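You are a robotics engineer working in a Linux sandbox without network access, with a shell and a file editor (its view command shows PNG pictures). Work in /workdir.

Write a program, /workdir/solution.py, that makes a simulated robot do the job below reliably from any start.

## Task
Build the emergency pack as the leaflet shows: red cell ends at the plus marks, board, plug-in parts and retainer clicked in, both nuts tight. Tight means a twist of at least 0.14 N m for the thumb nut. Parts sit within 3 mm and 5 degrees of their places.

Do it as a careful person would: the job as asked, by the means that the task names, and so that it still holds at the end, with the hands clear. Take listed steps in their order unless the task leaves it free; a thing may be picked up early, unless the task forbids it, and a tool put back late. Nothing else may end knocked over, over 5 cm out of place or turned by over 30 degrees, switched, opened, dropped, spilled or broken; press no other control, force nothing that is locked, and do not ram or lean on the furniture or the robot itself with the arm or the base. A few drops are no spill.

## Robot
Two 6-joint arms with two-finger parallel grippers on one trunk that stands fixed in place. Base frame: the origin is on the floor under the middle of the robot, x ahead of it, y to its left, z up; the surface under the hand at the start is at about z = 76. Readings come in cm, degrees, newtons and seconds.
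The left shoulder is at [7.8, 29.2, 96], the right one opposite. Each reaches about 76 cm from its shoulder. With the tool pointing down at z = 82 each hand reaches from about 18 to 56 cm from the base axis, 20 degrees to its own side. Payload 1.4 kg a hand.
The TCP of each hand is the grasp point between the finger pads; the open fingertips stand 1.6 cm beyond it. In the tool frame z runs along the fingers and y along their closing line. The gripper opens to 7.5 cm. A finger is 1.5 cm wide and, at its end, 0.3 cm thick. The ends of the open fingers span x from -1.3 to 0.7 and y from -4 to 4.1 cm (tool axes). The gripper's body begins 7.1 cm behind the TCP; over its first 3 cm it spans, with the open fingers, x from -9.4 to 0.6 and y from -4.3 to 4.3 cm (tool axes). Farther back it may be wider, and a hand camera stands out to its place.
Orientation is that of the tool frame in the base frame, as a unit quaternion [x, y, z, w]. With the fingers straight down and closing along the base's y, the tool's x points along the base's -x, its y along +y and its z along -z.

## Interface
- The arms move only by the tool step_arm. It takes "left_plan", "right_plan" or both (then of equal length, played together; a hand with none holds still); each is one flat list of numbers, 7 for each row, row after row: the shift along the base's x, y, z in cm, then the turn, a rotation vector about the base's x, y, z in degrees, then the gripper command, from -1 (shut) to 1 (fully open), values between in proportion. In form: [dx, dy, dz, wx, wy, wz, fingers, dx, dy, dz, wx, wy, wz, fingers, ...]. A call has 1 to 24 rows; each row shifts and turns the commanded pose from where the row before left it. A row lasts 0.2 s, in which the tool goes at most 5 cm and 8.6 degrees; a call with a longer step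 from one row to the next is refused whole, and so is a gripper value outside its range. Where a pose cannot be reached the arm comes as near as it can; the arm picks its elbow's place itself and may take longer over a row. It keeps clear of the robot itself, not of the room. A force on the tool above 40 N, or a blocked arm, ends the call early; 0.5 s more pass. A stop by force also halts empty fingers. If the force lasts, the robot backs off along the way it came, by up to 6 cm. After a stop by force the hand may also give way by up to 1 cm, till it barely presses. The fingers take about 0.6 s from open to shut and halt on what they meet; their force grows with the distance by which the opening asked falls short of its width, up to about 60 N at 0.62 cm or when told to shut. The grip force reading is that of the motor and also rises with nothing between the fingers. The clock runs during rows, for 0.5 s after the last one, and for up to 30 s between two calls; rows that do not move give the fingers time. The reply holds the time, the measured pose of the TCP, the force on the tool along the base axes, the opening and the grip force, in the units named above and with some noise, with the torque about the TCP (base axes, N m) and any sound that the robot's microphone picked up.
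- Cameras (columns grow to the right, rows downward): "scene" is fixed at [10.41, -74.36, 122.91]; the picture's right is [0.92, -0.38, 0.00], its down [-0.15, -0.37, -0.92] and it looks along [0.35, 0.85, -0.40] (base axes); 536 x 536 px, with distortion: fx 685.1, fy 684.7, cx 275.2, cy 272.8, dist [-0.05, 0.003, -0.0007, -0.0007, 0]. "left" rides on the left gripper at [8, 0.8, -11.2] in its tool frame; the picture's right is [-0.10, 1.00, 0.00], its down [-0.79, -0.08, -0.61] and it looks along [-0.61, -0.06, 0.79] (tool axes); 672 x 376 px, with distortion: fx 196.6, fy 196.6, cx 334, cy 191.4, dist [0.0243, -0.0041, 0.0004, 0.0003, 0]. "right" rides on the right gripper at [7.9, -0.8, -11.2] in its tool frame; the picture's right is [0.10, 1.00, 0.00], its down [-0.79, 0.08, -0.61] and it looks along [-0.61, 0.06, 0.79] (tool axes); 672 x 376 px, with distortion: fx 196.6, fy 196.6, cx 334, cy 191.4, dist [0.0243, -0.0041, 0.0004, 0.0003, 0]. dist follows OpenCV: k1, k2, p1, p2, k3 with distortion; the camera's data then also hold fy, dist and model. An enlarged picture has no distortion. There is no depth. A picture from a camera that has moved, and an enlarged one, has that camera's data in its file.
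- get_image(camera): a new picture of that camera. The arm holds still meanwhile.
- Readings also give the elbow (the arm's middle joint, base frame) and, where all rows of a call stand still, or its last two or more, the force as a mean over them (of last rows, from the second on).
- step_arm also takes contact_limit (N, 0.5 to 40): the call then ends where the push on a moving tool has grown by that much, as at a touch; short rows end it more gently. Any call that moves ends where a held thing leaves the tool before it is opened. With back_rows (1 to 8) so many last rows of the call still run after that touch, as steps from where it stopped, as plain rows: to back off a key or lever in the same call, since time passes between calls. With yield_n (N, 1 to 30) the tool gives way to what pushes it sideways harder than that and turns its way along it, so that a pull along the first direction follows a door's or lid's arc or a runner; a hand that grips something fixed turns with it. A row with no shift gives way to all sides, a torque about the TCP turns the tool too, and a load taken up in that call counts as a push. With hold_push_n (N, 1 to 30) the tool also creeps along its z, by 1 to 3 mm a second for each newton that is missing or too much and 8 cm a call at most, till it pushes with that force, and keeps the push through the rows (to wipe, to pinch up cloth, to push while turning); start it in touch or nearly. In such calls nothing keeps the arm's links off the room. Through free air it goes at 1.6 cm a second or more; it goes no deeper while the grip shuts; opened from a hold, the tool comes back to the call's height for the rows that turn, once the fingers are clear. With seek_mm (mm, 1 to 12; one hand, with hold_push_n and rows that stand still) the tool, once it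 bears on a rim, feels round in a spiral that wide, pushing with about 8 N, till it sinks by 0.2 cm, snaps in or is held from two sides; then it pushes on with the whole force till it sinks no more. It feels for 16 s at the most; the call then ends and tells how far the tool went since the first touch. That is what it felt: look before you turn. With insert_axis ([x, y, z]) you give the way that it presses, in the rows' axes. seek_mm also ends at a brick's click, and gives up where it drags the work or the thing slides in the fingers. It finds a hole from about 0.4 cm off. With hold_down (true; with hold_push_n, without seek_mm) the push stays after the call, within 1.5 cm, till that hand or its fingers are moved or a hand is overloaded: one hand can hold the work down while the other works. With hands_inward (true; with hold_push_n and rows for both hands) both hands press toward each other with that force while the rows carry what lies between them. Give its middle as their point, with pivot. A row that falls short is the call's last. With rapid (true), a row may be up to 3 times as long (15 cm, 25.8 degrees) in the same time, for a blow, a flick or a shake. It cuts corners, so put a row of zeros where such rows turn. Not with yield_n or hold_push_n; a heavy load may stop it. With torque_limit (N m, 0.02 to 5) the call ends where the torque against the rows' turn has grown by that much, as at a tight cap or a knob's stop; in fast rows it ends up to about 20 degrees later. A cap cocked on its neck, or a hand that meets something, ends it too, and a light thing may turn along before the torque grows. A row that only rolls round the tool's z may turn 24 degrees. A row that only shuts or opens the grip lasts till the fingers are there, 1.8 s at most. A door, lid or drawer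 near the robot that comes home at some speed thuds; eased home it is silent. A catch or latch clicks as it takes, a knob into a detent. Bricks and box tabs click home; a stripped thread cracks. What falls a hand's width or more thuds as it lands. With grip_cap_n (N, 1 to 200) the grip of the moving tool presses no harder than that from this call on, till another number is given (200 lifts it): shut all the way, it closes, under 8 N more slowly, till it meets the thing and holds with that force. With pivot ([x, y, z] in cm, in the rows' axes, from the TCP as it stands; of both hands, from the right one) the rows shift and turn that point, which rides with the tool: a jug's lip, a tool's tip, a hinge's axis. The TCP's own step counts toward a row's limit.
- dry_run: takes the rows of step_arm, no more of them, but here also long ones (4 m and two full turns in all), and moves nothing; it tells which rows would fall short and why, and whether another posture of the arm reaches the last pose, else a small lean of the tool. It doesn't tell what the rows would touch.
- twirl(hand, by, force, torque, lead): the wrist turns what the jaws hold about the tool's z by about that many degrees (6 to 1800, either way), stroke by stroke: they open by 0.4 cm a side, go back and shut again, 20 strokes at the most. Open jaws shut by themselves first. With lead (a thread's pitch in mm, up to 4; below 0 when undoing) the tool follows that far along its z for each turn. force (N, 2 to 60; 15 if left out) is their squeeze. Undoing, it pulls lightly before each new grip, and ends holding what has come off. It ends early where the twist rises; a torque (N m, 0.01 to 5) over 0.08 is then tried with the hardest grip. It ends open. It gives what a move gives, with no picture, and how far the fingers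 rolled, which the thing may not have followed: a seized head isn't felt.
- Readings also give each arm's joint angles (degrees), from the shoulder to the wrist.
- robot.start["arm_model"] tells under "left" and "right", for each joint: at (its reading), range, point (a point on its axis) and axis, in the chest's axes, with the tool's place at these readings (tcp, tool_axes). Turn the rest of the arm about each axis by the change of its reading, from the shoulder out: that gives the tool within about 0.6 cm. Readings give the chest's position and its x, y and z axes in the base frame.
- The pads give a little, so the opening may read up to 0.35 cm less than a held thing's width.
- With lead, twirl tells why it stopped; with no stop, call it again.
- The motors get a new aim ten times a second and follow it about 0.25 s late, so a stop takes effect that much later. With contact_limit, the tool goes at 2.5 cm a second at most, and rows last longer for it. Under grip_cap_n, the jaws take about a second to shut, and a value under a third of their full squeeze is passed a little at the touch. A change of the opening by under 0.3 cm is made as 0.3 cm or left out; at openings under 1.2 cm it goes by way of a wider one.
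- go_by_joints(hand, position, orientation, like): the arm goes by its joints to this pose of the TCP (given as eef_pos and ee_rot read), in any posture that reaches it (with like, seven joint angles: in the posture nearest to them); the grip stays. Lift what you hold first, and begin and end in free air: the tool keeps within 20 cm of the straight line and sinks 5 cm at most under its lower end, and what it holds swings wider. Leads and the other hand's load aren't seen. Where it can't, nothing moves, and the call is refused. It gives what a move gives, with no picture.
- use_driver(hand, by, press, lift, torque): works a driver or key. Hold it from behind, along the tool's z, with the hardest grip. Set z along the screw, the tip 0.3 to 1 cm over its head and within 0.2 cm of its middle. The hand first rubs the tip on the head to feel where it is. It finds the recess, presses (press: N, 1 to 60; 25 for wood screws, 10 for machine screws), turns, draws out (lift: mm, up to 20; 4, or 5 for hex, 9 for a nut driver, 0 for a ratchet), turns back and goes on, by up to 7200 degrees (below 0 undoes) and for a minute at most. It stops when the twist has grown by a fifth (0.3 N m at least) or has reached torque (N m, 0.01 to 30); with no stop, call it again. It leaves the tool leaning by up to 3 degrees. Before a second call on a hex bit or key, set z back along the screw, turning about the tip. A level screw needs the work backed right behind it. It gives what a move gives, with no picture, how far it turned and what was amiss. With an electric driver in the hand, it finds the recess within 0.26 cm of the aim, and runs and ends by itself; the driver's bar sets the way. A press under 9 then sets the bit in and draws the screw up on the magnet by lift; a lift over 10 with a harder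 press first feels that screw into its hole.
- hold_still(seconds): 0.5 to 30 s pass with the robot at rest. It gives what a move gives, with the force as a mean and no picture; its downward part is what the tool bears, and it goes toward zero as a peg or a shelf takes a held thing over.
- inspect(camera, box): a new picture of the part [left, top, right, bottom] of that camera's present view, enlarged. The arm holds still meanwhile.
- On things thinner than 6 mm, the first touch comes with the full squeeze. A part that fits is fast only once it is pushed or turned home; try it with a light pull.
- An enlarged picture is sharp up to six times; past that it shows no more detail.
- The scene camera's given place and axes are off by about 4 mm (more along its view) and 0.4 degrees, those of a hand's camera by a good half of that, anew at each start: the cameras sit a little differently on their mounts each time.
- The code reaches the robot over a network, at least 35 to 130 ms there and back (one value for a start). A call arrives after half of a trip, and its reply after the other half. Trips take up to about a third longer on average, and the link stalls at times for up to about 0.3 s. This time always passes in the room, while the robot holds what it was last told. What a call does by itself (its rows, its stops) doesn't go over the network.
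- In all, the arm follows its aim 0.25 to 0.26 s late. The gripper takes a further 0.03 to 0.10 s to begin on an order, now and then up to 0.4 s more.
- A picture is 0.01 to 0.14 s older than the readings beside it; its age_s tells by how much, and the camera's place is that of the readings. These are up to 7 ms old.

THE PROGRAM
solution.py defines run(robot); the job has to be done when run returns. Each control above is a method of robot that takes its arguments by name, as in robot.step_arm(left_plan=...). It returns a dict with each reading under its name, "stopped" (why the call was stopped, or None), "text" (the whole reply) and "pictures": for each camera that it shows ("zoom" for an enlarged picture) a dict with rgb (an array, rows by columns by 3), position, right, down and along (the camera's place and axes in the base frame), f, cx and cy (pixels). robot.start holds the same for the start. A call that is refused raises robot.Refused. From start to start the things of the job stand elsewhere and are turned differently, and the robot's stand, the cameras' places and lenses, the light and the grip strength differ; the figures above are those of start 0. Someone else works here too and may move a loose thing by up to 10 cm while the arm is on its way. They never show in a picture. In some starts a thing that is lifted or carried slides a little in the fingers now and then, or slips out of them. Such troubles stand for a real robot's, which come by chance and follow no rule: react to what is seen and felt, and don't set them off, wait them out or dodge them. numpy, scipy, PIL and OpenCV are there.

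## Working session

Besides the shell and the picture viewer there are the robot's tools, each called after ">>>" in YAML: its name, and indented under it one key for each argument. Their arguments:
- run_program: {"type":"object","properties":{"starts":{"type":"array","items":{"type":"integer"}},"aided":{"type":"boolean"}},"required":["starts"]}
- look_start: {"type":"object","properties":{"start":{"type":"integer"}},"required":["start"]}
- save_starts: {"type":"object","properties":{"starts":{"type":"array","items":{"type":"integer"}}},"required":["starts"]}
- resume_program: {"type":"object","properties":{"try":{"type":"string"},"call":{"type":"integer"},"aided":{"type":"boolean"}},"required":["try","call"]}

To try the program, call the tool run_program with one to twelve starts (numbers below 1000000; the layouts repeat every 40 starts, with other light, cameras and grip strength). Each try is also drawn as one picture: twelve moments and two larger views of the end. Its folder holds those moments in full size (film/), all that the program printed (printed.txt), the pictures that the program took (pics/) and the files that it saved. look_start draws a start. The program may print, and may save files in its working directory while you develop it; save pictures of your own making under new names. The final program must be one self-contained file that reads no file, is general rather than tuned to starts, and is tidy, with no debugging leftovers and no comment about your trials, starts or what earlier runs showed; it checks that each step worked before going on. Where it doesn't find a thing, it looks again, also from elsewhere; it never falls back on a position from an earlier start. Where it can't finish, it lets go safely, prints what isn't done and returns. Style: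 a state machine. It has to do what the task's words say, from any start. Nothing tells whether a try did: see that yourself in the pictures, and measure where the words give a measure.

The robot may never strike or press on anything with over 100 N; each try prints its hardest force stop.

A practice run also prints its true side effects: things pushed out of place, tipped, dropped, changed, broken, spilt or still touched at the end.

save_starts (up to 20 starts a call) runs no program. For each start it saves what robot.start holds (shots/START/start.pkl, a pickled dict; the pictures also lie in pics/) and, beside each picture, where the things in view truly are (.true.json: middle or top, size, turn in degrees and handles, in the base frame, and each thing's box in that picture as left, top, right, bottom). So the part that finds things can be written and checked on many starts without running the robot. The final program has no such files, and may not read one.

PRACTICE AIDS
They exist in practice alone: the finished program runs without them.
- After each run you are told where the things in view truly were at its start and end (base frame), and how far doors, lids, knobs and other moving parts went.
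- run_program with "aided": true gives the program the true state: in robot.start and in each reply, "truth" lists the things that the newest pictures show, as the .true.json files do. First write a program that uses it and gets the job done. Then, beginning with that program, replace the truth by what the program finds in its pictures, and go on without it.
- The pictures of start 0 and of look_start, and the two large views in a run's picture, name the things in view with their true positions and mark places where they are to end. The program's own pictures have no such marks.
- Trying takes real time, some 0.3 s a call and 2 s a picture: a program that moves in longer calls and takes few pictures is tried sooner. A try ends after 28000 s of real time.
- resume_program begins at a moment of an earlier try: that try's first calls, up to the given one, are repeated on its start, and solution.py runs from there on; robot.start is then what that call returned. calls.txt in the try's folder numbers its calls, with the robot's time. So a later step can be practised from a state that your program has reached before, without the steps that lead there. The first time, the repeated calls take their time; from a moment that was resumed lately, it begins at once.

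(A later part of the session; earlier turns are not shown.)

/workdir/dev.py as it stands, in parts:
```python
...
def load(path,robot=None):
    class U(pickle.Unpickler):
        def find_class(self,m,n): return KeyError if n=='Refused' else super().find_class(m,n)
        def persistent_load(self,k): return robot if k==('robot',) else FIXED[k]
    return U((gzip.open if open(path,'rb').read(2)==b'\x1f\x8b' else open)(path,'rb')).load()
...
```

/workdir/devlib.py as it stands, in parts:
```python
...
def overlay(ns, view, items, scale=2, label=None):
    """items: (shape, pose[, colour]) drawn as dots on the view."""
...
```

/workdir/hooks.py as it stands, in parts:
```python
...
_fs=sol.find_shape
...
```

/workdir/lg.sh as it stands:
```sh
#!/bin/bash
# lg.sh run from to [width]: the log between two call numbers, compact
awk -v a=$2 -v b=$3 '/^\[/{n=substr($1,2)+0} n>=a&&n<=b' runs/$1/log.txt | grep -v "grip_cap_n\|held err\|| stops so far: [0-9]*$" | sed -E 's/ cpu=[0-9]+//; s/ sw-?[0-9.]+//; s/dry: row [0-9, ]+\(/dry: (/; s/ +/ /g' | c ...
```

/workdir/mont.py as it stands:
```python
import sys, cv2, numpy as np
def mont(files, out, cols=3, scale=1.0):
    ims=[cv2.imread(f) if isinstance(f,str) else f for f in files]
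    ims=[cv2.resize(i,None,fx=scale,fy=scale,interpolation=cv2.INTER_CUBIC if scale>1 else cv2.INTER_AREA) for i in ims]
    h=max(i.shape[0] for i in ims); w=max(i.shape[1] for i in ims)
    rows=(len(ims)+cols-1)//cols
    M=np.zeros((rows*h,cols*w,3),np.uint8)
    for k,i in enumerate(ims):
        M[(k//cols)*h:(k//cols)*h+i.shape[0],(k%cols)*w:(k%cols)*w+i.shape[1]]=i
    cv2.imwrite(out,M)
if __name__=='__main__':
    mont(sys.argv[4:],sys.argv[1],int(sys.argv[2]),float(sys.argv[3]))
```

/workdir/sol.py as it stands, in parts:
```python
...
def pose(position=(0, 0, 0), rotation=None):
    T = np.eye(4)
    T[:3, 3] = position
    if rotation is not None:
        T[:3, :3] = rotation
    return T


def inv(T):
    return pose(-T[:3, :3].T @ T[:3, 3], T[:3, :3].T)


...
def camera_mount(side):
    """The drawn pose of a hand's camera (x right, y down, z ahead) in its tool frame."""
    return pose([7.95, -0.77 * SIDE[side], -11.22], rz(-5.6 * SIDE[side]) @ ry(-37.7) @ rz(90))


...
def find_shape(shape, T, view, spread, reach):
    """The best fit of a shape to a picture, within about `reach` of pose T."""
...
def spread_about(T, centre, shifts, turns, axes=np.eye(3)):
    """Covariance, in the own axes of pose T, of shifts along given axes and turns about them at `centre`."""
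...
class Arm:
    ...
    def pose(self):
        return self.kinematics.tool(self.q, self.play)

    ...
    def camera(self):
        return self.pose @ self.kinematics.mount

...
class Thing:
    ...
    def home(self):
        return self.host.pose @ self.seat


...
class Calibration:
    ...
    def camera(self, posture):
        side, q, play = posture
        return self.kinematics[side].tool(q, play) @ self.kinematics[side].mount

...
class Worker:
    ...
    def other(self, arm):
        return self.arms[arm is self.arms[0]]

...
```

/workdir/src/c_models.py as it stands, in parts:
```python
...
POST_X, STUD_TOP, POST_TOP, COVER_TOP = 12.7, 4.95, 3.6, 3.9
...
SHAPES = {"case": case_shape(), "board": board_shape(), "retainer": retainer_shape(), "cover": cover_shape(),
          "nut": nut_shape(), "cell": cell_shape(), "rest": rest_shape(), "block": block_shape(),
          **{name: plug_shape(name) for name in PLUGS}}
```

```bash
cd /workdir && cat src/g_planning.py src/f_parts.py
```

```text
# ---------------------------------------------------------------- planning

CHART_LOW, CHART_CELLS, CHART_STEP = np.array([0.0, -75.0]), (1000, 1500), 0.1
TRUNK_X, TRUNK_Y = 15.0, 45.0
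NEVER = 1e6
TRANSFER_COST = 3.0


def chart_cells(points):
    cells = ((points[..., :2] - CHART_LOW) / CHART_STEP + 0.5).astype(np.int32)
    return np.clip(cells[..., 0], 0, CHART_CELLS[0] - 1), np.clip(cells[..., 1], 0, CHART_CELLS[1] - 1)


def paint(chart, points, value):
    """Fill the outline of some points on a chart of the table."""
    fill(chart, (points[:, 1::-1] - CHART_LOW[::-1]) / CHART_STEP, value)


class Ground:
    """The heights of all that stands on the table, and the free room between."""

    def __init__(self, solids, table, reserved=None):
        self.heights = np.full(CHART_CELLS, TABLE_Z, np.float32)
        for corners in sorted(solids, key=lambda c: c[:, 2].max()):
            paint(self.heights, corners, corners[:, 2].max())
        paint(self.heights, rectangle(0, TRUNK_X, -TRUNK_Y, TRUNK_Y, 0), 130.0)
        self.near, self.wide = (cv2.dilate(self.heights, np.ones((k, k), np.uint8)) for k in (7, 21))
        self.table, self.reserved = table, reserved

    def room(self):
        free = np.uint8((self.heights <= TABLE_Z) & self.table)
        if self.reserved is not None:
            paint(free, self.reserved, 0)
        return cv2.distanceTransform(free, cv2.DIST_L2, 5) * CHART_STEP

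    def from_edge(self):
        return cv2.distanceTransform(np.uint8(self.table), cv2.DIST_L2, 5) * CHART_STEP

    @staticmethod
    def above(chart, points):
        """The least height of each set of points over a chart."""
        return (points[..., 2] - chart[chart_cells(points)]).min(-1)

    def hand_cost(self, tools, widths, spare=0.22):
        """What speaks against each of these tool poses for a grip: NEVER where the hand would touch."""
        costs = np.zeros(len(tools))
        for first in range(0, len(tools), 4000):
            part = slice(first, first + 4000)
            T = tools[part].astype(np.float32)
            body = carried(T, BODY_POINTS.astype(np.float32))
            over = self.above(self.wide, body)
            tight = self.above(self.heights, carried(T, place_fingers(widths[part], spare + 0.05).astype(np.float32)))
            loose = self.above(self.near, carried(T, place_fingers(widths[part], spare + 0.3).astype(np.float32)))
            hidden = self.above(self.near, carried(T, LINE_OF_SIGHT.astype(np.float32))) < 0.1
            costs[part] = (NEVER * ((tight < 0.07) | (over < 0.4)) + 1.5 * (loose < 0.07) + np.maximum(1.2 - over, 0)
                           + 2.5 * hidden + 0.3 * np.maximum(21 - np.minimum(body[..., 0].min(1), T[:, 0, 3] - 2), 0))
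        return costs


def reach_cost(arm, ground, tools):
    """What speaks against each of these tool poses for an arm: NEVER where it can't get there and back up."""
    raised = tools.copy()
    raised[:, 2, 3] += 2.5
    room = np.full(len(tools), 99.0)
    for T in (raised, tools):
        q = inverse(arm.side, T) - arm.kinematics.errors[:6]
        room = np.minimum(room, np.nan_to_num(np.minimum(q - JOINT_LOW, JOINT_HIGH - q).min(-1), nan=-99.0))
    azimuth, pitch = np.radians(np.nan_to_num([SIDE[arm.side] * q[:, 0], q[:, 1:4].sum(1)]))
    axis = np.column_stack([np.cos(pitch) * np.cos(azimuth), np.cos(pitch) * np.sin(azimuth), -np.sin(pitch)])
    motor = carried(tools, -WRIST_TO_TCP[None]) - axis[:, None] * np.array([[0], [4.5], [9]]) - 4 * Z
    cramped = (np.maximum(16 - room, 0) / 10) ** 2 + (np.maximum(np.nan_to_num(q[:, 0]) - 55, 0) / 7) ** 2
    return NEVER * ((room < 2.5) | (ground.above(ground.wide, motor) < 0.5)) + cramped


def grip_costs(arms, ground, tools, widths, most_lean=57.0):
    """The cost of each tool pose for each arm."""
    lean = np.degrees(np.arccos(np.clip(-tools[:, 2, 2], -1, 1)))
    costs = np.full((len(arms), len(tools)), NEVER)
    tried = np.flatnonzero((lean < most_lean) & (np.abs(tools[:, 2, 1]) < 0.45))
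    reach = np.array([reach_cost(arm, ground, tools[tried]) for arm in arms])
    reached = reach.min(0) < NEVER
    tried = tried[reached]
    costs[:, tried] = (reach[:, reached] + ground.hand_cost(tools[tried], widths[tried])
                       + 1.5 * (lean[tried] / most_lean) ** 4 + 0.01 * lean[tried] + 4 * np.abs(tools[tried, 2, 1]))
    return costs


def radius_cost(side, places, best=38.0):
    radius = np.linalg.norm(places[..., :2] - arm_base(side)[:2], axis=-1)
    return (np.maximum(radius - best, 0) / 5) ** 2 + (np.maximum(28 - radius, 0) / 4) ** 2


def free_places(thing, ground):
    """Poses in which a thing could be put down, for either arm or for both, and their costs."""
    kind, spots = thing.kind, grid(np.arange(22, 62, 2.0), np.arange(-56, 57, 2.0))
    left, right = (radius_cost(side, spots) for side in SIDE)
    detour = 0.02 * np.linalg.norm(spots - thing.middle[:2], axis=1) + 0.4 * np.maximum(27 - spots[:, 0], 0)
    detour += 0.2 * np.maximum(12 - ground.from_edge[chart_cells(spots)], 0)
    poses, costs = [], []
    for rest, yaw in itertools.product(kind.rests, range(0, 360, 30)):
        R = rz(yaw) @ rest
        room = ground.room[chart_cells(spots[:, None] + ((kind.hull - kind.centre) @ R.T)[:, :2])].min(1)
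        cost = NEVER * (room < 1.2) + 0.25 * np.maximum(7 - room, 0) + np.maximum(2.5 - room, 0) + detour
        chosen = set()
        for reach in (left, right, 0.5 * (left + right)):
            best = (cost + reach).argmin()
            chosen |= {best, (cost + reach + NEVER * (np.linalg.norm(spots - spots[best], axis=1) < 9)).argmin()}
        poses += [kind.lying(R, spots[k]) for k in chosen if cost[k] < NEVER]
        costs += [0.5 * cost[k] for k in chosen if cost[k] < NEVER]
    return np.array(poses).reshape(-1, 4, 4), np.array(costs)


WORK_SPOTS = np.array([[x, 0, 0] for x in (-POST_X, CELL_XS[0], CELL_XS[2], -1.4, 2.2, 6.4, 10.4, POST_X)])
WORK_RADIUS = 47.5


def work_cost(poses, slack):
    """How awkward it is to work on the case at each of these poses; NEVER where a seat is out of reach.

    Each post has to be in reach of the arm on its side, since the other one holds the pack for the nut.
    """
    spots = carried(poses, WORK_SPOTS)
    radii = [np.linalg.norm(spots[..., :2] - arm_base(side)[:2], axis=-1) for side in SIDE]
    leftmost, every = np.where(poses[:, 1, 0] > 0, -1, 0), np.arange(len(poses))
    farthest = np.max([np.min(radii, 0).max(1), radii[0][every, leftmost], radii[1][every, -1 - leftmost]], 0)
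    cost = np.min([radius_cost(side, spots, 40.0) for side in SIDE], 0) + 0.4 * np.maximum(28 - spots[..., 0], 0)
    return 2 * cost.mean(1) + NEVER * (farthest > WORK_RADIUS + slack)


def find_workplace(case, ground, movable):
    """The best pose for the case on this ground, if need be in the place of some movable things."""
    spots, best = grid(np.arange(24, 54, 1.5), np.arange(-45, 46, 1.5), [TABLE_Z]), (NEVER, None)
    outline = case.kind.hull[case.kind.hull[:, 2] == 0]
    for yaw in range(0, 360, 10):
        poses = np.tile(pose(rotation=rz(yaw)), (len(spots), 1, 1))
        poses[:, :3, 3] = spots
        room = ground.room[chart_cells(carried(poses, outline))].min(1)
        cost = work_cost(poses, -0.7) + NEVER * (room < 1.2) + 0.3 * np.maximum(4 - room, 0)
        cost += 0.03 * np.linalg.norm(spots - case.pose[:3, 3], axis=1) + abs(wrap(yaw - heading(case.pose[:, 0]))) / 40
        for thing in movable:
            room = distance_from_case(poses, thing)
            cost += 2 * TRANSFER_COST * (room < CASE_ROOM + 0.5) + 0.3 * np.clip(5 - room, 0, 3)
        best = min(best, (cost.min(), poses[cost.argmin()]), key=lambda item: item[0])
    return best[1]


CASE_ROOM = 1.7


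def distance_from_case(poses, thing):
    """How far a thing lies from the case at each of these poses."""
    points = (apply(thing.pose, thing.kind.hull) - poses[:, None, :3, 3]) @ poses[:, :3, :2]
    return np.linalg.norm(np.maximum(np.abs(points) - KINDS["case"].corners.max(0)[:2], 0), axis=2).min(1)


class Plan:
    """The cheapest way to bring a thing to one of its goals, if need be by putting it down in between."""

    def __init__(self, thing, shape, arms, ground):
        self.thing, self.arms, self.ground = thing, arms, ground
        self.grasps, self.widths, self.grasp_costs = thing.kind.shaped(shape).grasps()
        self.places, self.values = free_places(thing, ground)
        self.between = self.costs(self.places)
        self.to_go = (self.between + self.values[:, None, None]).min(0, initial=NEVER)
        self.goals, self.goal_lean, self.goal_arms = np.empty((0, 4, 4)), 0.0, []

    def aim_at(self, goals, lean, arms):
        """Set the goals, for some arms and with the tool leaning that much at most; else any free place will do."""
        self.goals, self.goal_lean, self.goal_arms = np.array(goals), lean, arms
        self.to_go = self.costs(self.goals, lean).min(0) + [[NEVER * (arm not in arms)] for arm in self.arms]
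        place_costs = self.values + TRANSFER_COST
        for _ in range(3):
            self.values = place_costs + (self.between + self.to_go + self.grasp_costs).min((1, 2), initial=NEVER)
            self.to_go = np.minimum(self.to_go, (self.between + self.values[:, None, None]).min(0, initial=NEVER))

    def costs(self, places, most_lean=57.0):
        """Costs by place, arm and grasp."""
        tools = (places[:, None] @ self.grasps).reshape(-1, 4, 4)
        costs = grip_costs(self.arms, self.ground, tools, np.tile(self.widths, len(places)), most_lean)
        return costs.reshape(len(self.arms), len(places), len(self.grasps)).transpose(1, 0, 2)

    def picks(self):
        """Ways to pick the thing up where it lies, best first: cost, arm, tool pose and width."""
        here = self.thing.kind.squared(self.thing.pose)
        costs = self.costs(here[None])[0] + self.grasp_costs + self.to_go
        order = zip(*np.unravel_index(np.argsort(costs, axis=None), costs.shape))
        return [(costs[a, k], self.arms[a], here @ self.grasps[k], self.widths[k])
                for a, k in order if costs[a, k] < NEVER]

    def destinations(self, arm):
        """Where to take the thing as it sits in this hand, best first: cost, pose, and whether it is a goal."""
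        kind, held = self.thing.kind, self.thing.in_hand
        endwise = kind.spin is not None and abs(held[1, :3] @ kind.spin[0]) > 0.7
        level = self.places @ inv(kind.squared(held, X if endwise else Y)) @ held
        options = [(self.goals, NEVER * (arm not in self.goal_arms), True), (level, self.values, False)]
        for pitch in (-5, 5) * (kind.radius < SMALL):
            tipped = inv(held) @ pose(PINCH, ry(pitch)) @ pose(-PINCH) @ held
            options.append((level @ tipped, self.values + 2.0, False))
        found = []
        for places, values, final in options:
            tools = pose((0.12 if final and self.thing.host else 0.3) * Z) @ places @ inv(held)
            lean = self.goal_lean + 5 if final else 60.0
            costs = grip_costs([arm], self.ground, tools, np.full(len(tools), arm.opening), lean)[0] + values
            if final and kind.name == "nut":
                costs += 0.02 * (SIDE[arm.side] * inverse(arm.side, tools)[:, 5] + 180) - 1.2 * (costs < NEVER)
            found += [(cost, place, final) for cost, place in zip(costs, places) if cost < NEVER]
        return sorted(found, key=lambda item: item[0])


def hand_points(arm):
    """Points all over a hand and what it holds, in the tool frame."""
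    points = [BODY_POINTS, place_fingers(max(arm.opening, arm.grip), 0)[::3]]
    if arm.load is not None:
        points.append(apply(arm.load.in_hand, arm.load.kind.hull))
    return np.vstack(points)


def raised_reading(arm, T, height):
    """Joint readings for a pose raised by `height`, or for the nearest that the arm can take."""
    inward = np.append(unit(arm_base(arm.side)[:2] - T[:2, 3]), 0)
    low = high = np.clip(np.nan_to_num(arm.kinematics.reading(T, arm.play)), JOINT_LOW + 1, JOINT_HIGH - 1)
    for back in np.arange(0, 20, 0.5):
        q = arm.kinematics.reading(shifted(T, height * Z + back * inward), arm.play)
        if not np.isnan(q).any() and q[2] > JOINT_LOW[2] + min(1 + height, 12):
            return np.clip(q, np.minimum(JOINT_LOW + 4, low), np.maximum(JOINT_HIGH - 4, high))
    raise Trouble("a pose lies out of reach")


def find_route(arm, ground, goal):
    """Joint readings that lead up, across and down to a tool pose, clear of all on the table."""
    points = hand_points(arm)
    start = arm.pose
    least = [max(1.2 - ground.above(ground.wide, apply(T, points)), 0) for T in (start, goal)]
    for extra in (0, 1.5, 3, 5, 8, 11, 15):
        level = max(start[2, 3] + least[0], goal[2, 3] + least[1]) if extra > 3 else 0
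        legs = []
        for T, need in zip((start, goal), least):
            height = min(max(need, level - T[2, 3]) + extra, 22.0)
            legs.append([raised_reading(arm, T, h) for h in np.linspace(0, height, 1 + math.ceil(height / 2.5))])
        first, last = legs[0][-1], legs[1][-1]
        for corner in ([], [np.append(first[0], last[1:])], [np.append(last[0], first[1:])]):
            stops = [first] + corner + [last]
            tools = np.array([arm.kinematics.tool(q, arm.play) for a, b in zip(stops, stops[1:])
                              for q in np.linspace(a, b, 3 + int(np.abs(b - a).max() / 1.5))])
            if ground.above(ground.wide, carried(tools, points)).min() > 1.0:
                yield legs[0][1:] + corner + legs[1][:0:-1]


# ------------------------------------------------------------------- parts

def finger_points():
    """Points on the rims of both fingers: x, z, side, share of the spare opening, and thickness."""
    points = []
    for z in (1.6, 1.35, 1.1, 0.8, 0.5, 0.2, -0.2, -0.6, -1.1, -1.6, -2.2, -2.9, -3.6, -4.3, -5.0, -5.8):
        back, front, _, outer = (np.interp(-z, -FINGER[:, 0], FINGER[:, k]) for k in range(1, 5))
        back = min(back, np.interp(-z, [-1.6, 5.8], [0.0, -9.5]))
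        for x in np.linspace(back, front, 4 if z == 1.6 else 2):
            points += [(x, z, side, share, share * outer) for side in (-1, 1) for share in (0, 0.5, 1)]
    return np.array(points).T


FINGER_POINTS = finger_points()
PINCH = np.array([0.085, 0.0, 1.35])
LINE_OF_SIGHT = np.linspace([7.95, 0, -11.22], PINCH, 18)[:-3]
BODY_POINTS = np.vstack([grid([-9.4, 0.6], np.linspace(-4.3, 4.3, 6), [-7.1, -10.1, -14]),
                         grid(np.linspace(-7.9, -0.9, 5), [-4.3, 4.3], [-7.1]),
                         grid([-8.5, -0.5], [-4, 0, 4], [-18, -22]), grid([3, 5.5], [-1, 1], [-12]),
                         grid([-1.3, 1.3], [-2.1, 0, 2.1], [-2.2, 0.6]) @ ry(37.7) + [7.95, 0, -11.22]])


def place_fingers(widths, spare):
    """Finger points in the tool frame, as they sweep from `widths` to `spare` more on each side."""
    x, z, side, share, thickness = FINGER_POINTS
    y = side * (np.asarray(widths, float)[..., None] / 2 + share * spare + thickness)
    return np.stack(np.broadcast_arrays(x, y, z), -1)


def carried(poses, points):
    """Points given in the frames of an array of poses."""
    return points @ poses[:, :3, :3].transpose(0, 2, 1) + poses[:, None, :3, 3]


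class Kind:
    """What a sort of thing is like: how it can lie, its symmetry and where it can be pinched."""

    def __init__(self, name, rests, others=(), turns=(0,), spin=None, pinches=()):
        self.name, self.shape = name, SHAPES[name]
        self.rests = list(rests)                      # rotations in which it may be put down
        self.lies = self.rests + list(others)         # and in which it may be found
        self.turns = [pose(rotation=rz(a)) for a in turns]
        self.spin = spin                              # of a round thing: its axis, and one across it
        self.pinches = pinches                        # point, closing axis, width, depths, cost
        self.corners = self.shape.corners()
        low, high = self.corners.min(0), self.corners.max(0)
        self.centre, self.radius = (low + high) / 2, float(np.linalg.norm(high - low) / 2)
        self.reach = float(np.linalg.norm(self.corners[self.corners[:, 2] < 0.2, :2], axis=1).max())     # of its foot
        self.hull = grid(*[np.linspace(a, b, 2 + int((b - a) / 1.5)) for a, b in zip(low, high)])
        self._grasps = None

    def shaped(self, shape):
        """This kind with another shape, as it has with parts fitted."""
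        if shape is self.shape:
            return self
        kind = copy.copy(self)
        kind.shape, kind._grasps = shape, None
        return kind

    def lying(self, rotation, place, floor=TABLE_Z):
        """Its pose when it lies so turned, with its middle over `place`."""
        middle = rotation @ self.centre
        return pose([place[0] - middle[0], place[1] - middle[1], floor - (self.corners @ rotation[2]).min()], rotation)

    def turn_between(self, A, B):
        """The angle between two poses, leaving out turns that make no difference."""
        if self.name in ("cell", "nut"):
            return angle_between(A[:3, :3] @ self.spin[0], B[:3, :3] @ self.spin[0])
        return min(np.linalg.norm(gap(A, B @ turn)[1]) for turn in self.turns)

    def squared(self, T, across=None):
        """The pose of a round thing, spun till its cross axis is level or lies along `across`."""
        if self.spin is None:
            return T
        axis, cross = (T[:3, :3] @ v for v in self.spin)
        if across is None and abs(axis[2]) > 0.8:
            return T
        wanted = np.cross(axis, Z) if across is None else across
        angle = math.degrees(math.atan2(np.cross(cross, wanted) @ axis, cross @ wanted))
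        angle = angle if across is None else wrap(2 * angle) / 2
        return T @ pose(rotation=rot(self.spin[0] * angle))

    def grasps(self):
        """Tool poses in the thing's frame, with their widths and costs."""
        if self._grasps is None:
            found = []
            for point, axis, width, depths, cost in self.pinches:
                first = unit(np.cross(axis, Z)) if abs(axis[2]) < 0.9 else X
                for angle, sign, depth in itertools.product(range(0, 360, 5), (-1, 1), depths):
                    z, y = rot(axis * angle) @ first, sign * axis
                    if self.rests[1:] or self.lies[1:] or self.spin or z[2] < -0.55:
                        R = np.column_stack([np.cross(y, z), y, z])
                        tip = [0.0 if self.name == "nut" else 0.085, 0.0, 1.6 - depth]
                        found.append((pose(point - R @ tip, R), width, cost + max(depths) - depth))
            poses, widths, costs = (np.array(column) for column in zip(*found))
            hand = np.concatenate([place_fingers(widths + 0.26, 0.3),
                                   np.broadcast_to(BODY_POINTS, (len(poses),) + BODY_POINTS.shape)], 1)
            free = np.array([self.shape.depth_inside(p).max() < -0.08 for p in carried(poses, hand)])
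            self._grasps = poses[free], widths[free], costs[free]
        return self._grasps


def all_kinds():
    level, on_head = np.eye(3), rx(180)
    wide, narrow = [ry(90), ry(-90)], [rx(90), rx(-90)]
    around = [rz(a) @ X for a in range(0, 180, 30)]
    kinds = [Kind("rest", [level], turns=(0, 180)), Kind("block", [level])]
    for name, (_, half_x, half_y) in PLUGS.items():
        if name == "button":
            pinches = [((0, 0, z), axis, 1.1, depths, cost) for axis in (X, Y)
                       for z, depths, cost in ((2.0, (0.0, 0.2, 0.35), 0.0), (2.7, (0.3,), 0.2))]
            pinches.append(((0, 0, 1.7), Z, 3.4, (0.0, 0.3), 1.5))
            kinds.append(Kind(name, [level] + wide, [on_head], range(0, 360, 90), (Z, Y), pinches))
        else:
            pinches = [((0, 0, 1.35), Y, 2 * half_y + 0.4, (0.0, 0.15, 0.3), 0.0),
                       ((0, 0, 1.35), X, 2 * half_x + 0.4, (0.0, 0.3), 0.0), ((0, 0, 1.0), Z, 2.0, (0.0, 0.3), 1.0)]
            kinds.append(Kind(name, [level] + wide, [narrow[0], on_head], (0, 180), None, pinches))
    pinches = [((0, 0, 2.5), X, 3.6, (0.0, 0.15, 0.3), 0.0), ((0, 0, 2.5), Y, 1.04, (0.3,), 0.0),
               ((0, 0, 0.85), X, 3.2, (0.0, 0.35), 0.5), ((0, 0, 2.29), Z, 1.22, (0.3,), 1.5)]
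    kinds.append(Kind("retainer", [level] + narrow, [on_head, rx(112)], (0, 180), None, pinches))
    pinches = [((0, 0, 0), X, 2 * CELL_RADIUS, depths, cost) for depths, cost in (((0.25,), 0.0), ((0.08,), 1.5))]
    pinches.append(((0, 0, 0), Y, 5.0, (0.15, 0.4), 1.0))
    kinds.append(Kind("cell", [level], [], (0,), (Y, X), pinches))
    pinches = [((0, 0, 0.8), axis, 2.16, (0.2, 0.5), 0.0) for axis in around] + [((0, 0, 0.65), Z, 1.3, (0.4,), 1.0)]
    kinds.append(Kind("nut", [level, wide[0]], [on_head], range(0, 360, 30), (Z, Y), pinches))
    pinches = [((-0.8, 0, 1.5), axis, 2.2, (0.1, 0.4, 0.8), 0.0) for axis in (X, Y)]
    kinds.append(Kind("board", [level], pinches=pinches))
    pinches = [((x, 0, 1.5), Y, 5.8, (0.3, 0.9), 0.15 * abs(x)) for x in range(-8, 9, 4)]
    kinds.append(Kind("cover", [level], pinches=pinches))
    pinches = [((x, 0, 0.7), Y, 5.8, (0.0, 0.35), 0.1 * abs(x)) for x in range(-8, 9, 4)]
    pinches += [((k * POST_X, 0, 2.8), axis, 1.1, (0.5,), 2.0) for k in (-1, 1) for axis in around]
    kinds.append(Kind("case", [level], pinches=pinches))
    return {kind.name: kind for kind in kinds}


KINDS = all_kinds()
FIXTURES = ("rest", "block")
NUT_GRIP = 1.65              # how high the tool is, while it turns a nut, above where that nut's foot first caught
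SMALL = 6.0                  # all but the case, the cover, the board and the fixtures have a radius below this


class Thing:
    """A thing on the bench. A part has a seat: its pose, when fitted, in the frame of its host."""

    def __init__(self, name, kind, host=None, seat=None):
        self.name, self.kind = name, KINDS[kind]
        self.host, self.seat = host, seat
        self.seen = None         # its pose when last seen loose; None while it is lost
        self.last = None         # where it was when it got lost
        self.missing = False     # whether the search for it was given up
        self.fitted = False
        self.fast = False        # whether it has clicked in or is tight
        self.in_hand = None      # its pose in the tool frame while it is held
        self.gripped = None      # and that pose as it followed from the grip
        self.grip_height = None  # of the tool that turns it, once it is on a stud

    @property
    def pose(self):
        return self.seen if not self.fitted else None if self.host.pose is None else self.home

    @property
    def held(self):
        return self.host.held if self.fitted else self.in_hand is not None

    @property
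    def done(self):
        return self.fitted and (self.fast or self.kind.name != "nut")

    def lose(self, place=None):
        """Note that it is not where it was thought to be; a fitted part is lost with its host."""
        if self.fitted:
            return self.host.lose()
        self.last = self.middle if place is None else np.append(place[:2], TABLE_Z + 1)
        self.seen = self.in_hand = None

    def unfit(self):
        """Note that it is not in its seat after all."""
        self.seen, self.fitted = self.home, False
        self.lose()

    def swap(self, twin):
        """Trade places with a loose thing of the same kind."""
        self.seen, twin.seen = twin.seen, self.seen
        self.missing, twin.missing = twin.missing, self.missing

    def move(self, T):
        """Note a new pose; a fitted part takes its host along."""
        if self.fitted:
            self.host.move(T @ inv(self.seat))
        else:
            self.seen = T

    @property
    def middle(self):
        return apply(self.pose, self.kind.centre)

    @property
    def home(self):
        return self.host.pose @ self.seat


def all_things():
    """The case, its parts in the leaflet's order, and the fixtures."""
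    case = Thing("case", "case")
    board = Thing("board", "board", case, pose([BOARD_X, 0, BOARD_Z]))
    things = [case, board] + [Thing(name, name, board, pose([x, 0, 0.3])) for name, (x, _, _) in PLUGS.items()]
    things += [Thing(f"cell {k + 1}", "cell", case, pose([x, 0, 0.4 + CELL_RADIUS])) for k, x in enumerate(CELL_XS)]
    things += [Thing("retainer", "retainer", case, pose([CELL_BAY_X, 0, 0.2])),
               Thing("cover", "cover", case, pose([0, 0, 1.3]))]
    things += [Thing(f"nut {k + 1}", "nut", case, pose([x, 0, COVER_TOP])) for k, x in enumerate((POST_X, -POST_X))]
    return {thing.name: thing for thing in things + [Thing("rest", "rest"), Thing("block", "block")]}
```

```bash
cd /workdir && cat > tmp/n8.py <<'EOF'
from dev import *
import re
out=[]
for run,ranges in (('032_start42',[(59,71),(87,97)]),('032_start50',[(63,75),(94,99)]),('032_start5',[(59,67),(92,104)])):
    for a,b in ranges:
        row=[]
        for n in range(a,b+1):
            view,items=load(glob.glob(f'runs/{run}/dbg/{n:03d}_*.pkl')[0])
            C=items[0][1]; eye=view.camera[:3,3]
            homes=[C@pose([x,0,COVER_TOP]) for x in (POST_X,-POST_X)]
            H=min(homes,key=lambda T:np.linalg.norm(T[:3,3]-(view.camera@inv(camera_mount(view.posture[0])))[:3,3]))
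            h=0.5-0.04*(n-a)
            T=pose(H[:3,3]+h*Z)
            view.screens=view.screens[:2]
            fit=sol._fs(SHAPES['nut'],T,view,spread_about(T,T[:3,3],[0.3,0.3,0.08],[0.7,0.7,0.7]),0.6) if hasattr(sol,'_fs') else find_shape(SHAPES['nut'],T,view,spread_about(T,T[:3,3],[0.3,0.3,0.08],[0.7,0.7,0.7]),0.6)
            tool=view.camera@inv(camera_mount(view.posture[0]))
            d=tool[:3,:3].T@(fit.pose[:3,3]-T[:3,3])
            row.append(f'{fit.support:.2f}({d[0]:.2f},{d[1]:.2f},{d[2]:.2f})')
            if n in (a+2,b): out.append(devlib.overlay(vars(sol),view,[(SHAPES['nut'],fit.pose)],1,f'{n} {fit.support:.2f}'))
        print(run,' '.join(row))
cv2.imwrite('tmp/m.jpg',np.vstack([np.hstack([cv2.resize(o,None,fx=.6,fy=.6) for o in out[k:k+4]]) for k in (0,4,8)]))
EOF
./py tmp/n8.py; sed -n '/def nut_shape/,/^def /p' src/c_models.py; grep -n "STUD\b\|COVER_TOP =" src/c_models.py
```

```text
032_start42 0.76(0.17,0.00,0.03) 0.71(0.17,0.02,0.02) 0.75(0.18,0.01,0.03) 0.74(0.17,0.02,0.03) 0.72(0.18,0.03,0.02) 0.73(0.19,0.03,0.03) 0.74(0.19,0.04,0.03) 0.75(0.18,0.04,0.03) 0.73(0.18,0.05,0.03) 0.69(0.18,0.04,0.02) 0.71(0.19,0.05,0.02) 0.74(0.18,0.04,0.02) 0.73(0.17,0.04,0.02)
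032_start42 0.68(0.09,0.11,0.04) 0.72(0.11,0.13,0.04) 0.72(0.11,0.14,0.04) 0.70(0.12,0.15,0.03) 0.73(0.12,0.15,0.04) 0.69(0.15,0.12,0.03) 0.69(0.16,0.13,0.03) 0.65(0.12,0.15,0.03) 0.67(0.16,0.15,0.04) 0.68(0.29,0.19,0.03) 0.40(0.37,0.52,-0.06)
032_start50 0.71(-0.08,-0.01,0.01) 0.67(-0.07,-0.01,0.01) 0.69(-0.09,0.01,0.02) 0.70(-0.08,0.01,0.03) 0.73(-0.07,0.04,0.02) 0.70(-0.08,0.06,0.00) 0.70(-0.06,0.07,0.03) 0.74(-0.02,0.10,0.02) 0.70(-0.03,0.11,0.02) 0.69(0.00,0.07,0.03) 0.71(-0.01,0.10,0.03) 0.73(-0.02,0.11,0.02) 0.70(-0.03,0.09,0.01)
032_start50 0.69(0.07,0.05,0.02) 0.71(0.06,0.05,0.02) 0.69(0.06,0.06,0.02) 0.68(0.08,0.05,0.01) 0.72(0.08,0.11,0.00) 0.74(0.19,0.40,0.03)
032_start5 0.71(-0.09,-0.05,0.02) 0.67(-0.12,-0.02,0.00) 0.64(-0.09,-0.03,0.01) 0.70(-0.09,-0.04,0.01) 0.69(-0.08,-0.05,0.01) 0.70(-0.10,-0.04,0.01) 0.71(-0.09,-0.04,0.01) 0.71(-0.11,-0.02,0.00) 0.71(-0.34,0.11,-0.01)
032_start5 0.67(-0.05,0.10,0.02) 0.65(-0.04,0.10,0.02) 0.64(-0.05,0.10,0.02) 0.63(-0.06,0.09,0.02) 0.63(-0.04,0.10,0.02) 0.64(-0.05,0.09,0.02) 0.64(-0.05,0.10,0.02) 0.64(-0.05,0.11,0.02) 0.64(-0.05,0.10,0.02) 0.64(-0.05,0.10,0.02) 0.63(-0.05,0.11,0.02) 0.68(-0.05,0.10,0.03) 0.66(-0.07,0.10,0.02)
def nut_shape():
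    shape = Shape().cylinder(0, 0, 0.7, 0, 0.36, head=False).cylinder(0, 0, 1.08, 0.36, 1.3)
    shape.round_from = 0.0
    return shape.outline(circle(0, 0, 0.26, 1.3, 12))


def cell_shape():
6:POST_X, STUD_TOP, POST_TOP, COVER_TOP = 12.7, 4.95, 3.6, 3.9
131:STUD = add_stud(Shape(), 0, 0.3, STUD_TOP - COVER_TOP)
```

View /workdir/tmp/m.jpg

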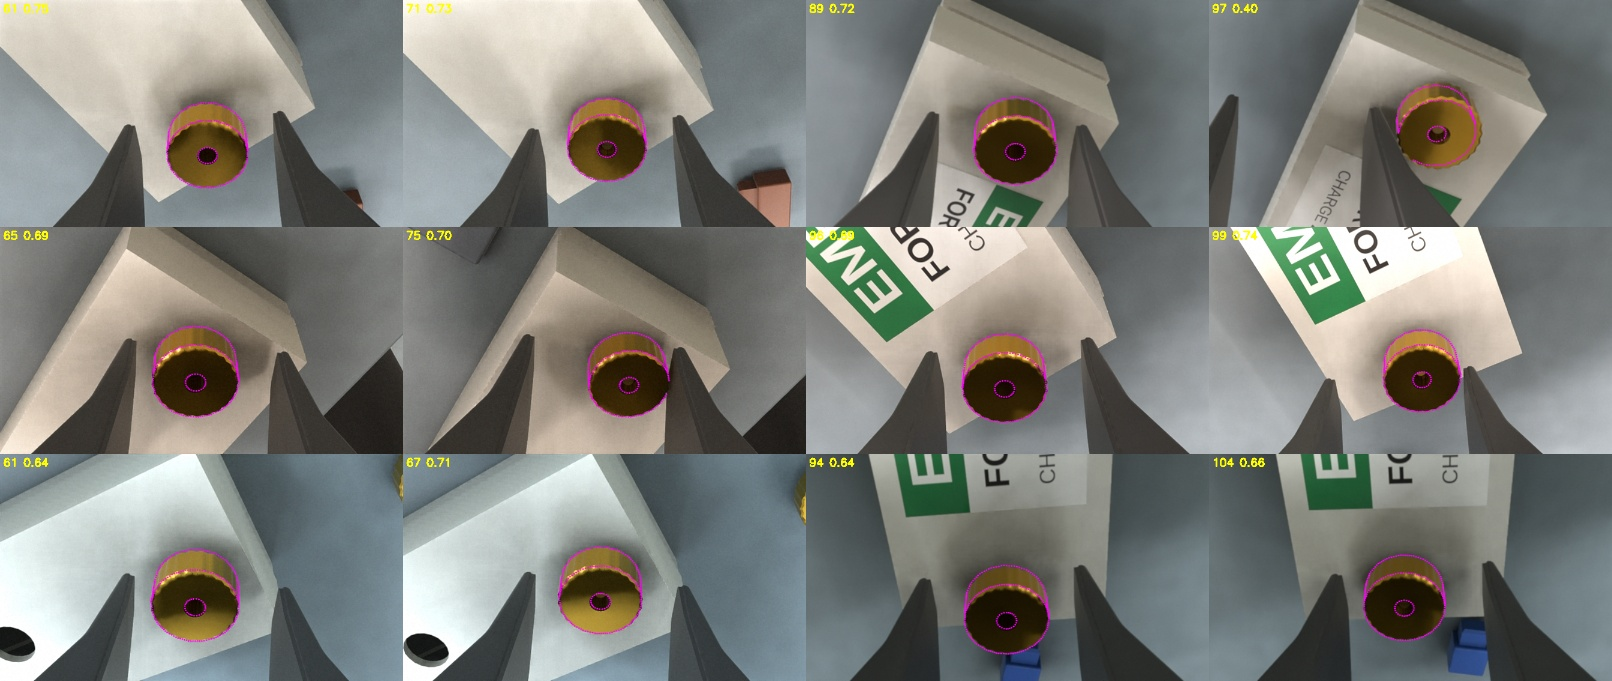

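```bash
cd /workdir && sed -n '880,897p' runs/032_start42/calls.txt | cut -c1-260; cat > tmp/n9.py <<'EOF'
from dev import *
for run,a,b in (('032_start42',772,900),('032_start50',528,680)):
  for f in sorted(glob.glob(f'runs/{run}/st/*SCREW*')):
    n=int(os.path.basename(f)[:4])
    if a<=n<=b:
        job,calls,t,truth=load(f); arm=job.arm; nut=job.thing; o=job.worker.other(arm)
        tn=min(truth['nut'][-2:],key=lambda t:np.linalg.norm(t['centre']-nut.home[:3,3]))
        print(n,arm.side,'hand-home',(arm.pose[:3,3]-nut.home[:3,3]),'home',nut.home[:2,3],'true',tn['centre'],'F',arm.force,'q',arm.q.round(),'otherF',o.force[2])
EOF
./py tmp/n9.py
```

```text
880 1110.4 s step_arm
881 1111.4 s step_arm
882 1112.3 s step_arm
883 1112.5 s dry_run
884 1117.9 s step_arm
885 1118.7 s step_arm
886 1118.8 s inspect
887 1120.2 s step_arm
888 1121.0 s step_arm
889 1122.0 s step_arm
890 1122.1 s dry_run
891 1124.3 s step_arm
892 1126.5 s step_arm
893 1128.8 s step_arm
894 1129.7 s step_arm
895 1130.7 s step_arm
896 1130.8 s dry_run
897 1136.3 s step_arm
779 right hand-home [ 0.12 -0.08  1.99] home [ 46.44 -22.28] true [46.8, -22.3, 81.1] F [-1.91 -0.52  0.49] q [ 4. 45. 78. 58. 87. 58.] otherF 12.5
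790 right hand-home [ 0.14 -0.05  2.07] home [ 46.61 -22.6 ] true [47.1, -22.4, 81.0] F [-0.32 -0.39 -0.88] q [ 5. 44. 80. 57. 90. 67.] otherF 12.5
801 right hand-home [ 0.01 -0.08  2.19] home [ 46.9  -22.59] true [47.2, -22.5, 81.0] F [-2.85 -0.26  0.21] q [ 4. 44. 80. 57. 89. 66.] otherF 12.5
812 right hand-home [ 0.12 -0.02  2.07] home [ 47.03 -22.71] true [47.6, -22.5, 81.0] F [ 1.97  0.14 -0.13] q [ 4. 45. 79. 57. 89. 67.] otherF 12.5
823 right hand-home [ 0.26 -0.07  2.02] home [ 47.45 -22.65] true [48.0, -22.5, 80.9] F [ 2.04 -0.06  0.  ] q [ 4. 47. 76. 59. 89. 66.] otherF 12.5
834 right hand-home [ 0.11 -0.09  2.13] home [ 47.85 -22.66] true [48.2, -22.5, 80.9] F [ 2.4  -0.04  0.23] q [ 4. 48. 73. 61. 89. 66.] otherF 12.5
846 right hand-home [ 0.01 -0.1   2.11] home [ 48.   -22.64] true [48.3, -22.5, 80.8] F [-0.23 -0.48  0.89] q [ 4. 45. 79. 57. 89. 73.] otherF 12.5
857 right hand-home [-0.02 -0.12  2.11] home [ 48.08 -22.66] true [48.3, -22.5, 80.8] F [ 1.56 -0.51  0.99] q [ 4. 46. 78. 57. 88. 72.] otherF 12.5
868 right hand-home [ 0.06 -0.04  2.08] home [ 48.1  -22.67] true [48.4, -22.5, 80.8] F [ 0.26 -0.56  2.76] q [ 4. 49. 72. 63. 89. 71.] otherF 12.5
881 right hand-home [-0.13 -0.13  1.8 ] home [ 48.19 -22.51] true [48.4, -22.6, 80.7] F [ 0.12 -0.86  2.41] q [ 5. 47. 75. 59. 90. 70.] otherF 12.5
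894 right hand-home [-0.17 -0.15  1.67] home [ 48.12 -22.57] true [48.4, -22.6, 80.7] F [-0.22 -2.13  7.94] q [ 5. 45. 79. 55. 92. 66.] otherF 12.5
535 right hand-home [-0.06 -0.1   1.73] home [ 31.68 -17.11] true [32.0, -17.3, 81.1] F [-1.07 -0.84  1.19] q [ 16.  17. 124.  40.  86.  80.] otherF 12.3
546 right hand-home [-0.04  0.08  1.91] home [ 31.77 -17.24] true [32.0, -17.3, 81.0] F [1.43 0.07 0.64] q [ 16.  18. 123.  40.  88.  81.] otherF 12.3
557 right hand-home [0.11 0.06 2.05] home [ 31.77 -17.32] true [32.3, -17.4, 81.0] F [-0.51  0.16 -0.47] q [ 16.  18. 123.  41.  88.  81.] otherF 12.3
568 right hand-home [0.15 0.09 2.05] home [ 32.09 -17.39] true [32.6, -17.5, 81.0] F [-0.01  0.04 -0.25] q [ 16.  19. 122.  42.  88.  81.] otherF 12.3
579 right hand-home [ 0.04 -0.02  1.95] home [ 32.37 -17.53] true [32.7, -17.6, 80.9] F [ 1.82  0.62 -0.77] q [ 16.  17. 124.  39.  89.  81.] otherF 12.3
590 right hand-home [-0.05  0.03  1.93] home [ 32.44 -17.46] true [32.7, -17.6, 80.9] F [ 1.56 -0.16 -0.29] q [ 15.  19. 122.  41.  88.  81.] otherF 12.3
601 right hand-home [0.04 0.01 2.  ] home [ 32.53 -17.55] true [33.0, -17.6, 80.8] F [ 1.12  0.23 -0.58] q [ 15.  20. 121.  42.  88.  80.] otherF 12.3
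612 right hand-home [0.09 0.01 2.01] home [ 32.82 -17.61] true [33.1, -17.7, 80.8] F [ 0.22  0.19 -0.91] q [ 15.  19. 122.  40.  88.  80.] otherF 12.3
623 right hand-home [-0.06 -0.09  1.89] home [ 32.97 -17.57] true [33.2, -17.7, 80.8] F [ 0.84 -0.18  0.72] q [ 15.  19. 122.  40.  88.  80.] otherF 12.3
633 right hand-home [0.19 0.04 2.12] home [ 33.03 -17.65] true [33.4, -17.7, 80.7] F [ 0.28 -0.25  0.61] q [ 14.  22. 118.  44.  88.  79.] otherF 12.3
644 right hand-home [0.08 0.08 1.89] home [ 33.24 -17.69] true [33.5, -17.7, 80.7] F [1.37 0.41 0.86] q [ 15.  19. 122.  39.  88.  80.] otherF 12.3
655 right hand-home [-0.05 -0.04  1.91] home [ 33.28 -17.59] true [33.5, -17.7, 80.6] F [-0.53 -0.05  0.98] q [ 15.  19. 121.  40.  88.  80.] otherF 12.3
668 right hand-home [-0.13  0.04  1.99] home [ 33.39 -17.58] true [33.1, -17.7, 80.6] F [-1.09 -0.82  1.32] q [ 15.  21. 119.  43.  88.  80.] otherF 12.3
```

```bash
cd /workdir && cat > tmp/n9.py <<'EOF'
from dev import *
for run,a,b,v0 in (('032_start42',772,900,87),('032_start50',779,850,94),('032_start50',528,680,63)):
  k=v0
  for f in sorted(glob.glob(f'runs/{run}/st/*SCREW*')):
    n=int(os.path.basename(f)[:4])
    if a<=n<=b:
        job,calls,t,truth=load(f); arm=job.arm; nut=job.thing
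        view,items=load(glob.glob(f'runs/{run}/dbg/{k:03d}_*.pkl')[0]); k+=1
        tool=view.camera@inv(arm.kinematics.mount); aim=np.append(nut.home[:2,3],nut.grip_height)
        print(n,'end: hand-aim',arm.pose[:3,3]-aim,'tilt',arm.pose[:2,2]*57,'hometilt',nut.home[:2,2]*57,'F',arm.force.round(),'| at picture',tool[:3,3]-aim,'tilt',tool[:2,2]*57,'q',view.posture[1].round())
  print()
EOF
./py tmp/n9.py
```

```text
779 end: hand-aim [ 0.12 -0.08  0.04] tilt [-1.87  0.83] hometilt [0.45 0.34] F [-2. -1.  0.] | at picture [-0.02  0.01  0.17] tilt [-1.16 -0.69] q [  16.   37.   92.   52.   89. -102.]
790 end: hand-aim [ 0.14 -0.05 -0.02] tilt [-1.07 -2.36] hometilt [0.31 1.07] F [-0. -0. -1.] | at picture [0.05 0.15 0.13] tilt [-0.94 -2.37] q [  17.   38.   91.   52.   90. -101.]
801 end: hand-aim [ 0.01 -0.08  0.1 ] tilt [-1.21 -0.99] hometilt [0.47 0.41] F [-3. -0.  0.] | at picture [ 0.09  0.1  -0.03] tilt [-1.13 -0.84] q [  16.   38.   91.   52.   89. -102.]
812 end: hand-aim [ 0.12 -0.02 -0.06] tilt [-1.05 -0.69] hometilt [0.45 0.31] F [ 2.  0. -0.] | at picture [0.04 0.04 0.23] tilt [-0.98 -0.55] q [  16.   38.   91.   53.   88. -102.]
823 end: hand-aim [ 0.26 -0.07 -0.04] tilt [-1.77 -0.9 ] hometilt [0.82 0.32] F [ 2. -0.  0.] | at picture [0.03 0.13 0.19] tilt [-1.8 -0.6] q [  16.   40.   88.   54.   88. -102.]
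834 end: hand-aim [ 0.11 -0.09  0.  ] tilt [-2.53 -0.92] hometilt [1.07 0.37] F [ 2. -0.  0.] | at picture [0.17 0.01 0.07] tilt [-2.49 -0.35] q [ 15.  42.  83.  57.  88. -95.]
846 end: hand-aim [ 0.01 -0.1  -0.02] tilt [-0.61 -0.61] hometilt [0.26 0.37] F [-0. -0.  1.] | at picture [ 0.05  0.07 -0.05] tilt [-0.58 -0.58] q [ 15.  41.  86.  54.  89. -95.]
857 end: hand-aim [-0.02 -0.12 -0.07] tilt [-0.85 -0.36] hometilt [0.35 0.29] F [ 2. -1.  1.] | at picture [ 0.12  0.06 -0.09] tilt [-0.88  0.03] q [ 15.  41.  86.  54.  88. -96.]
868 end: hand-aim [ 0.06 -0.04 -0.21] tilt [-3.78 -0.76] hometilt [2.04 1.14] F [ 0. -1.  3.] | at picture [ 0.18  0.   -0.35] tilt [-3.78 -1.1 ] q [ 15.  44.  81.  59.  88. -98.]
881 end: hand-aim [-0.13 -0.13 -0.33] tilt [-1.56 -2.6 ] hometilt [0.99 2.1 ] F [ 0. -1.  2.] | at picture [ 0.43  0.37 -0.44] tilt [-1.03 -1.95] q [  16.   43.   84.   55.   90. -100.]
894 end: hand-aim [-0.17 -0.15 -0.6 ] tilt [ 1.08 -3.61] hometilt [0.36 4.04] F [-0. -2.  8.] | at picture [ 2.5   1.58 -0.49] tilt [ 6.99 -1.03] q [ 17.  41.  88.  44.  91. -98.]

786 end: hand-aim [-0.11  0.04  0.22] tilt [0.46 1.65] hometilt [ 0.71 -0.83] F [ 1. -1. -0.] | at picture [ 0.04 -0.16  0.07] tilt [-1.09  2.08] q [ 34.  25. 110.  44.  89.  91.]
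797 end: hand-aim [ 0.06 -0.06  0.04] tilt [-0.3  -0.17] hometilt [0.24 0.09] F [ 1. -1. -2.] | at picture [-0.11  0.    0.27] tilt [-0.49 -0.11] q [ 33.  23. 113.  42.  88.  89.]
808 end: hand-aim [ 0.12 -0.06  0.01] tilt [-1.04 -0.06] hometilt [0.52 0.  ] F [ 1. -1. -0.] | at picture [-0.08 -0.03  0.12] tilt [-0.88  0.29] q [ 32.  24. 112.  42.  88.  89.]
820 end: hand-aim [ 0.1  -0.12  0.02] tilt [-0.78  0.2 ] hometilt [0.62 0.  ] F [ 1. -1. -0.] | at picture [0.03 0.13 0.28] tilt [-0.64  0.29] q [ 32.  24. 112.  43.  88.  90.]
832 end: hand-aim [-0.14 -0.06  0.06] tilt [-1.24 -1.12] hometilt [0.79 0.61] F [ 0. -0. -1.] | at picture [0.31 0.2  0.3 ] tilt [-1.09 -0.8 ] q [ 30.  24. 112.  42.  87.  91.]
844 end: hand-aim [-0.53 -0.18  0.14] tilt [-0.39 -0.32] hometilt [0.7  0.46] F [ 0. -0. -1.] | at picture [0.5  0.38 0.39] tilt [-0.68 -0.39] q [ 30.  23. 113.  42.  88.  96.]

535 end: hand-aim [-0.06 -0.1   0.05] tilt [-1.03  1.08] hometilt [0.72 0.71] F [-1. -1.  1.] | at picture [-0.02  0.06  0.13] tilt [-1.55 -1.77] q [ 34.  18. 123.  42.  88. -81.]
546 end: hand-aim [-0.04  0.08 -0.06] tilt [-1.01 -0.83] hometilt [0.46 0.32] F [1. 0. 1.] | at picture [ 0.11 -0.03  0.1 ] tilt [-1.01 -0.47] q [ 33.  17. 124.  40.  87. -82.]
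557 end: hand-aim [0.11 0.06 0.08] tilt [-1.01 -0.56] hometilt [0.44 0.3 ] F [-1.  0. -0.] | at picture [-0.06  0.08  0.13] tilt [-0.96 -0.62] q [ 34.  17. 125.  40.  87. -81.]
568 end: hand-aim [0.15 0.09 0.1 ] tilt [-1.54 -0.84] hometilt [0.59 0.32] F [-0.  0. -0.] | at picture [-0.11 -0.11  0.05] tilt [-1.39 -0.64] q [ 33.  17. 124.  41.  87. -82.]
579 end: hand-aim [ 0.04 -0.02  0.08] tilt [ 1.01 -0.55] hometilt [-0.57  0.39] F [ 2.  1. -1.] | at picture [-0.01  0.01  0.19] tilt [ 1.08 -0.89] q [ 33.  16. 125.  39.  89. -82.]
590 end: hand-aim [-0.05  0.03 -0.07] tilt [-1.45 -0.87] hometilt [0.8  0.29] F [ 2. -0. -0.] | at picture [0.25 0.15 0.18] tilt [-1.64 -0.79] q [ 32.  18. 122.  42.  87. -82.]
601 end: hand-aim [ 0.04  0.01 -0.02] tilt [-1.76 -0.74] hometilt [0.83 0.42] F [ 1.  0. -1.] | at picture [-0.02 -0.07  0.17] tilt [-1.68 -0.64] q [ 32.  18. 123.  42.  87. -83.]
612 end: hand-aim [0.09 0.01 0.1 ] tilt [ 0.02 -0.37] hometilt [-0.27  0.33] F [ 0.  0. -1.] | at picture [-0.05 -0.04  0.06] tilt [ 0.1  -0.72] q [ 32.  17. 124.  40.  88. -82.]
623 end: hand-aim [-0.06 -0.09 -0.02] tilt [-0.22 -0.02] hometilt [-0.03 -0.06] F [ 1. -0.  1.] | at picture [ 0.11 -0.03  0.19] tilt [-0.22  0.04] q [ 31.  18. 123.  40.  87. -83.]
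633 end: hand-aim [0.19 0.04 0.06] tilt [-2.86 -0.74] hometilt [1.1 0.3] F [ 0. -0.  1.] | at picture [ 0.09 -0.02  0.07] tilt [-2.62 -0.37] q [ 31.  19. 121.  43.  86. -84.]
644 end: hand-aim [0.08 0.08 0.01] tilt [ 0.76 -0.02] hometilt [-0.55  0.23] F [1. 0. 1.] | at picture [-0.04 -0.07  0.05] tilt [ 0.97 -0.35] q [ 32.  17. 124.  38.  89. -83.]
655 end: hand-aim [-0.05 -0.04 -0.02] tilt [-0.08 -0.32] hometilt [-0.1   0.17] F [-1. -0.  1.] | at picture [-0.01  0.01  0.18] tilt [-0.19 -0.12] q [ 31.  18. 123.  40.  88. -83.]
668 end: hand-aim [-0.13  0.04 -0.01] tilt [-2.21 -0.99] hometilt [0.85 0.43] F [-1. -1.  1.] | at picture [0.25 0.09 0.12] tilt [-2.1  -0.82] q [ 31.  20. 120.  43.  87. -83.]
```

```bash
cd /workdir && ./lg.sh 032_start50 340 367 200; grep -h -o "heard: [a-z ]*" runs/03[012]*/log.txt | sort | uniq -c; grep -n "JOINT_LOW\b" src/a_geometry.py; python3 mont.py tmp/m.jpg 2 0.9 runs/032_start50/dbg/04[027]_*.jpg runs/032_start50/dbg/038_*.jpg
```

```text
[345] t=451 CHOOSE case
[345] t=451 PICK cover
 pick left cover [42.09 -0.01 77.3 ] width 5.80 lean/y (5, 180) q [ 29. 42. 94. 41. 86. 119.]
 37 cover s0.99 n134 moved [-0.08 -0.18 0. ] [-0.1 0.2 0.2]
 descend 2.08:2 1.51:1 0.96:1 0.53:0 -0.01:0
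 38 held_cover s0.99 n104 moved [-0.03 -0.01 0.02] [-0.4 -0.1 -0.4]
 -> True opening 5.75
[363] t=472 CARRY cover
 hover left [38.56 -7.22 79.45] lean/y (5, 0) q [ 53. nan nan nan 93. -37.]
[367] t=483 INSERT cover
 39 held_cover s0.94 n98 moved [-0.02 0.01 0.31] [-0.5 -3.5 0. ]
 40 case s0.71 n170 moved [-0.07 0.04 0.05] [ 0.1 -0. 0.2]
 descend 2.08:1 1.67:-0 1.85:1 1.69:1 1.49:1 1.22:2 1.14:1 1.05:1 0.77:1 0.57:2 0.45:2 0.43:4 0.40:1 0.37:4 0.49:3 0.77:1
 entered 0.47
     87 heard: snap
      2 heard: thud
      1 heard: thud stopped in row 
103:JOINT_LOW = np.array([-148.0, -88.0, 20.0, -88.0, 2.0, -118.0])
158:    return np.nan_to_num(np.minimum(q - JOINT_LOW, JOINT_HIGH - q).min(-1), nan=-99.0)
```

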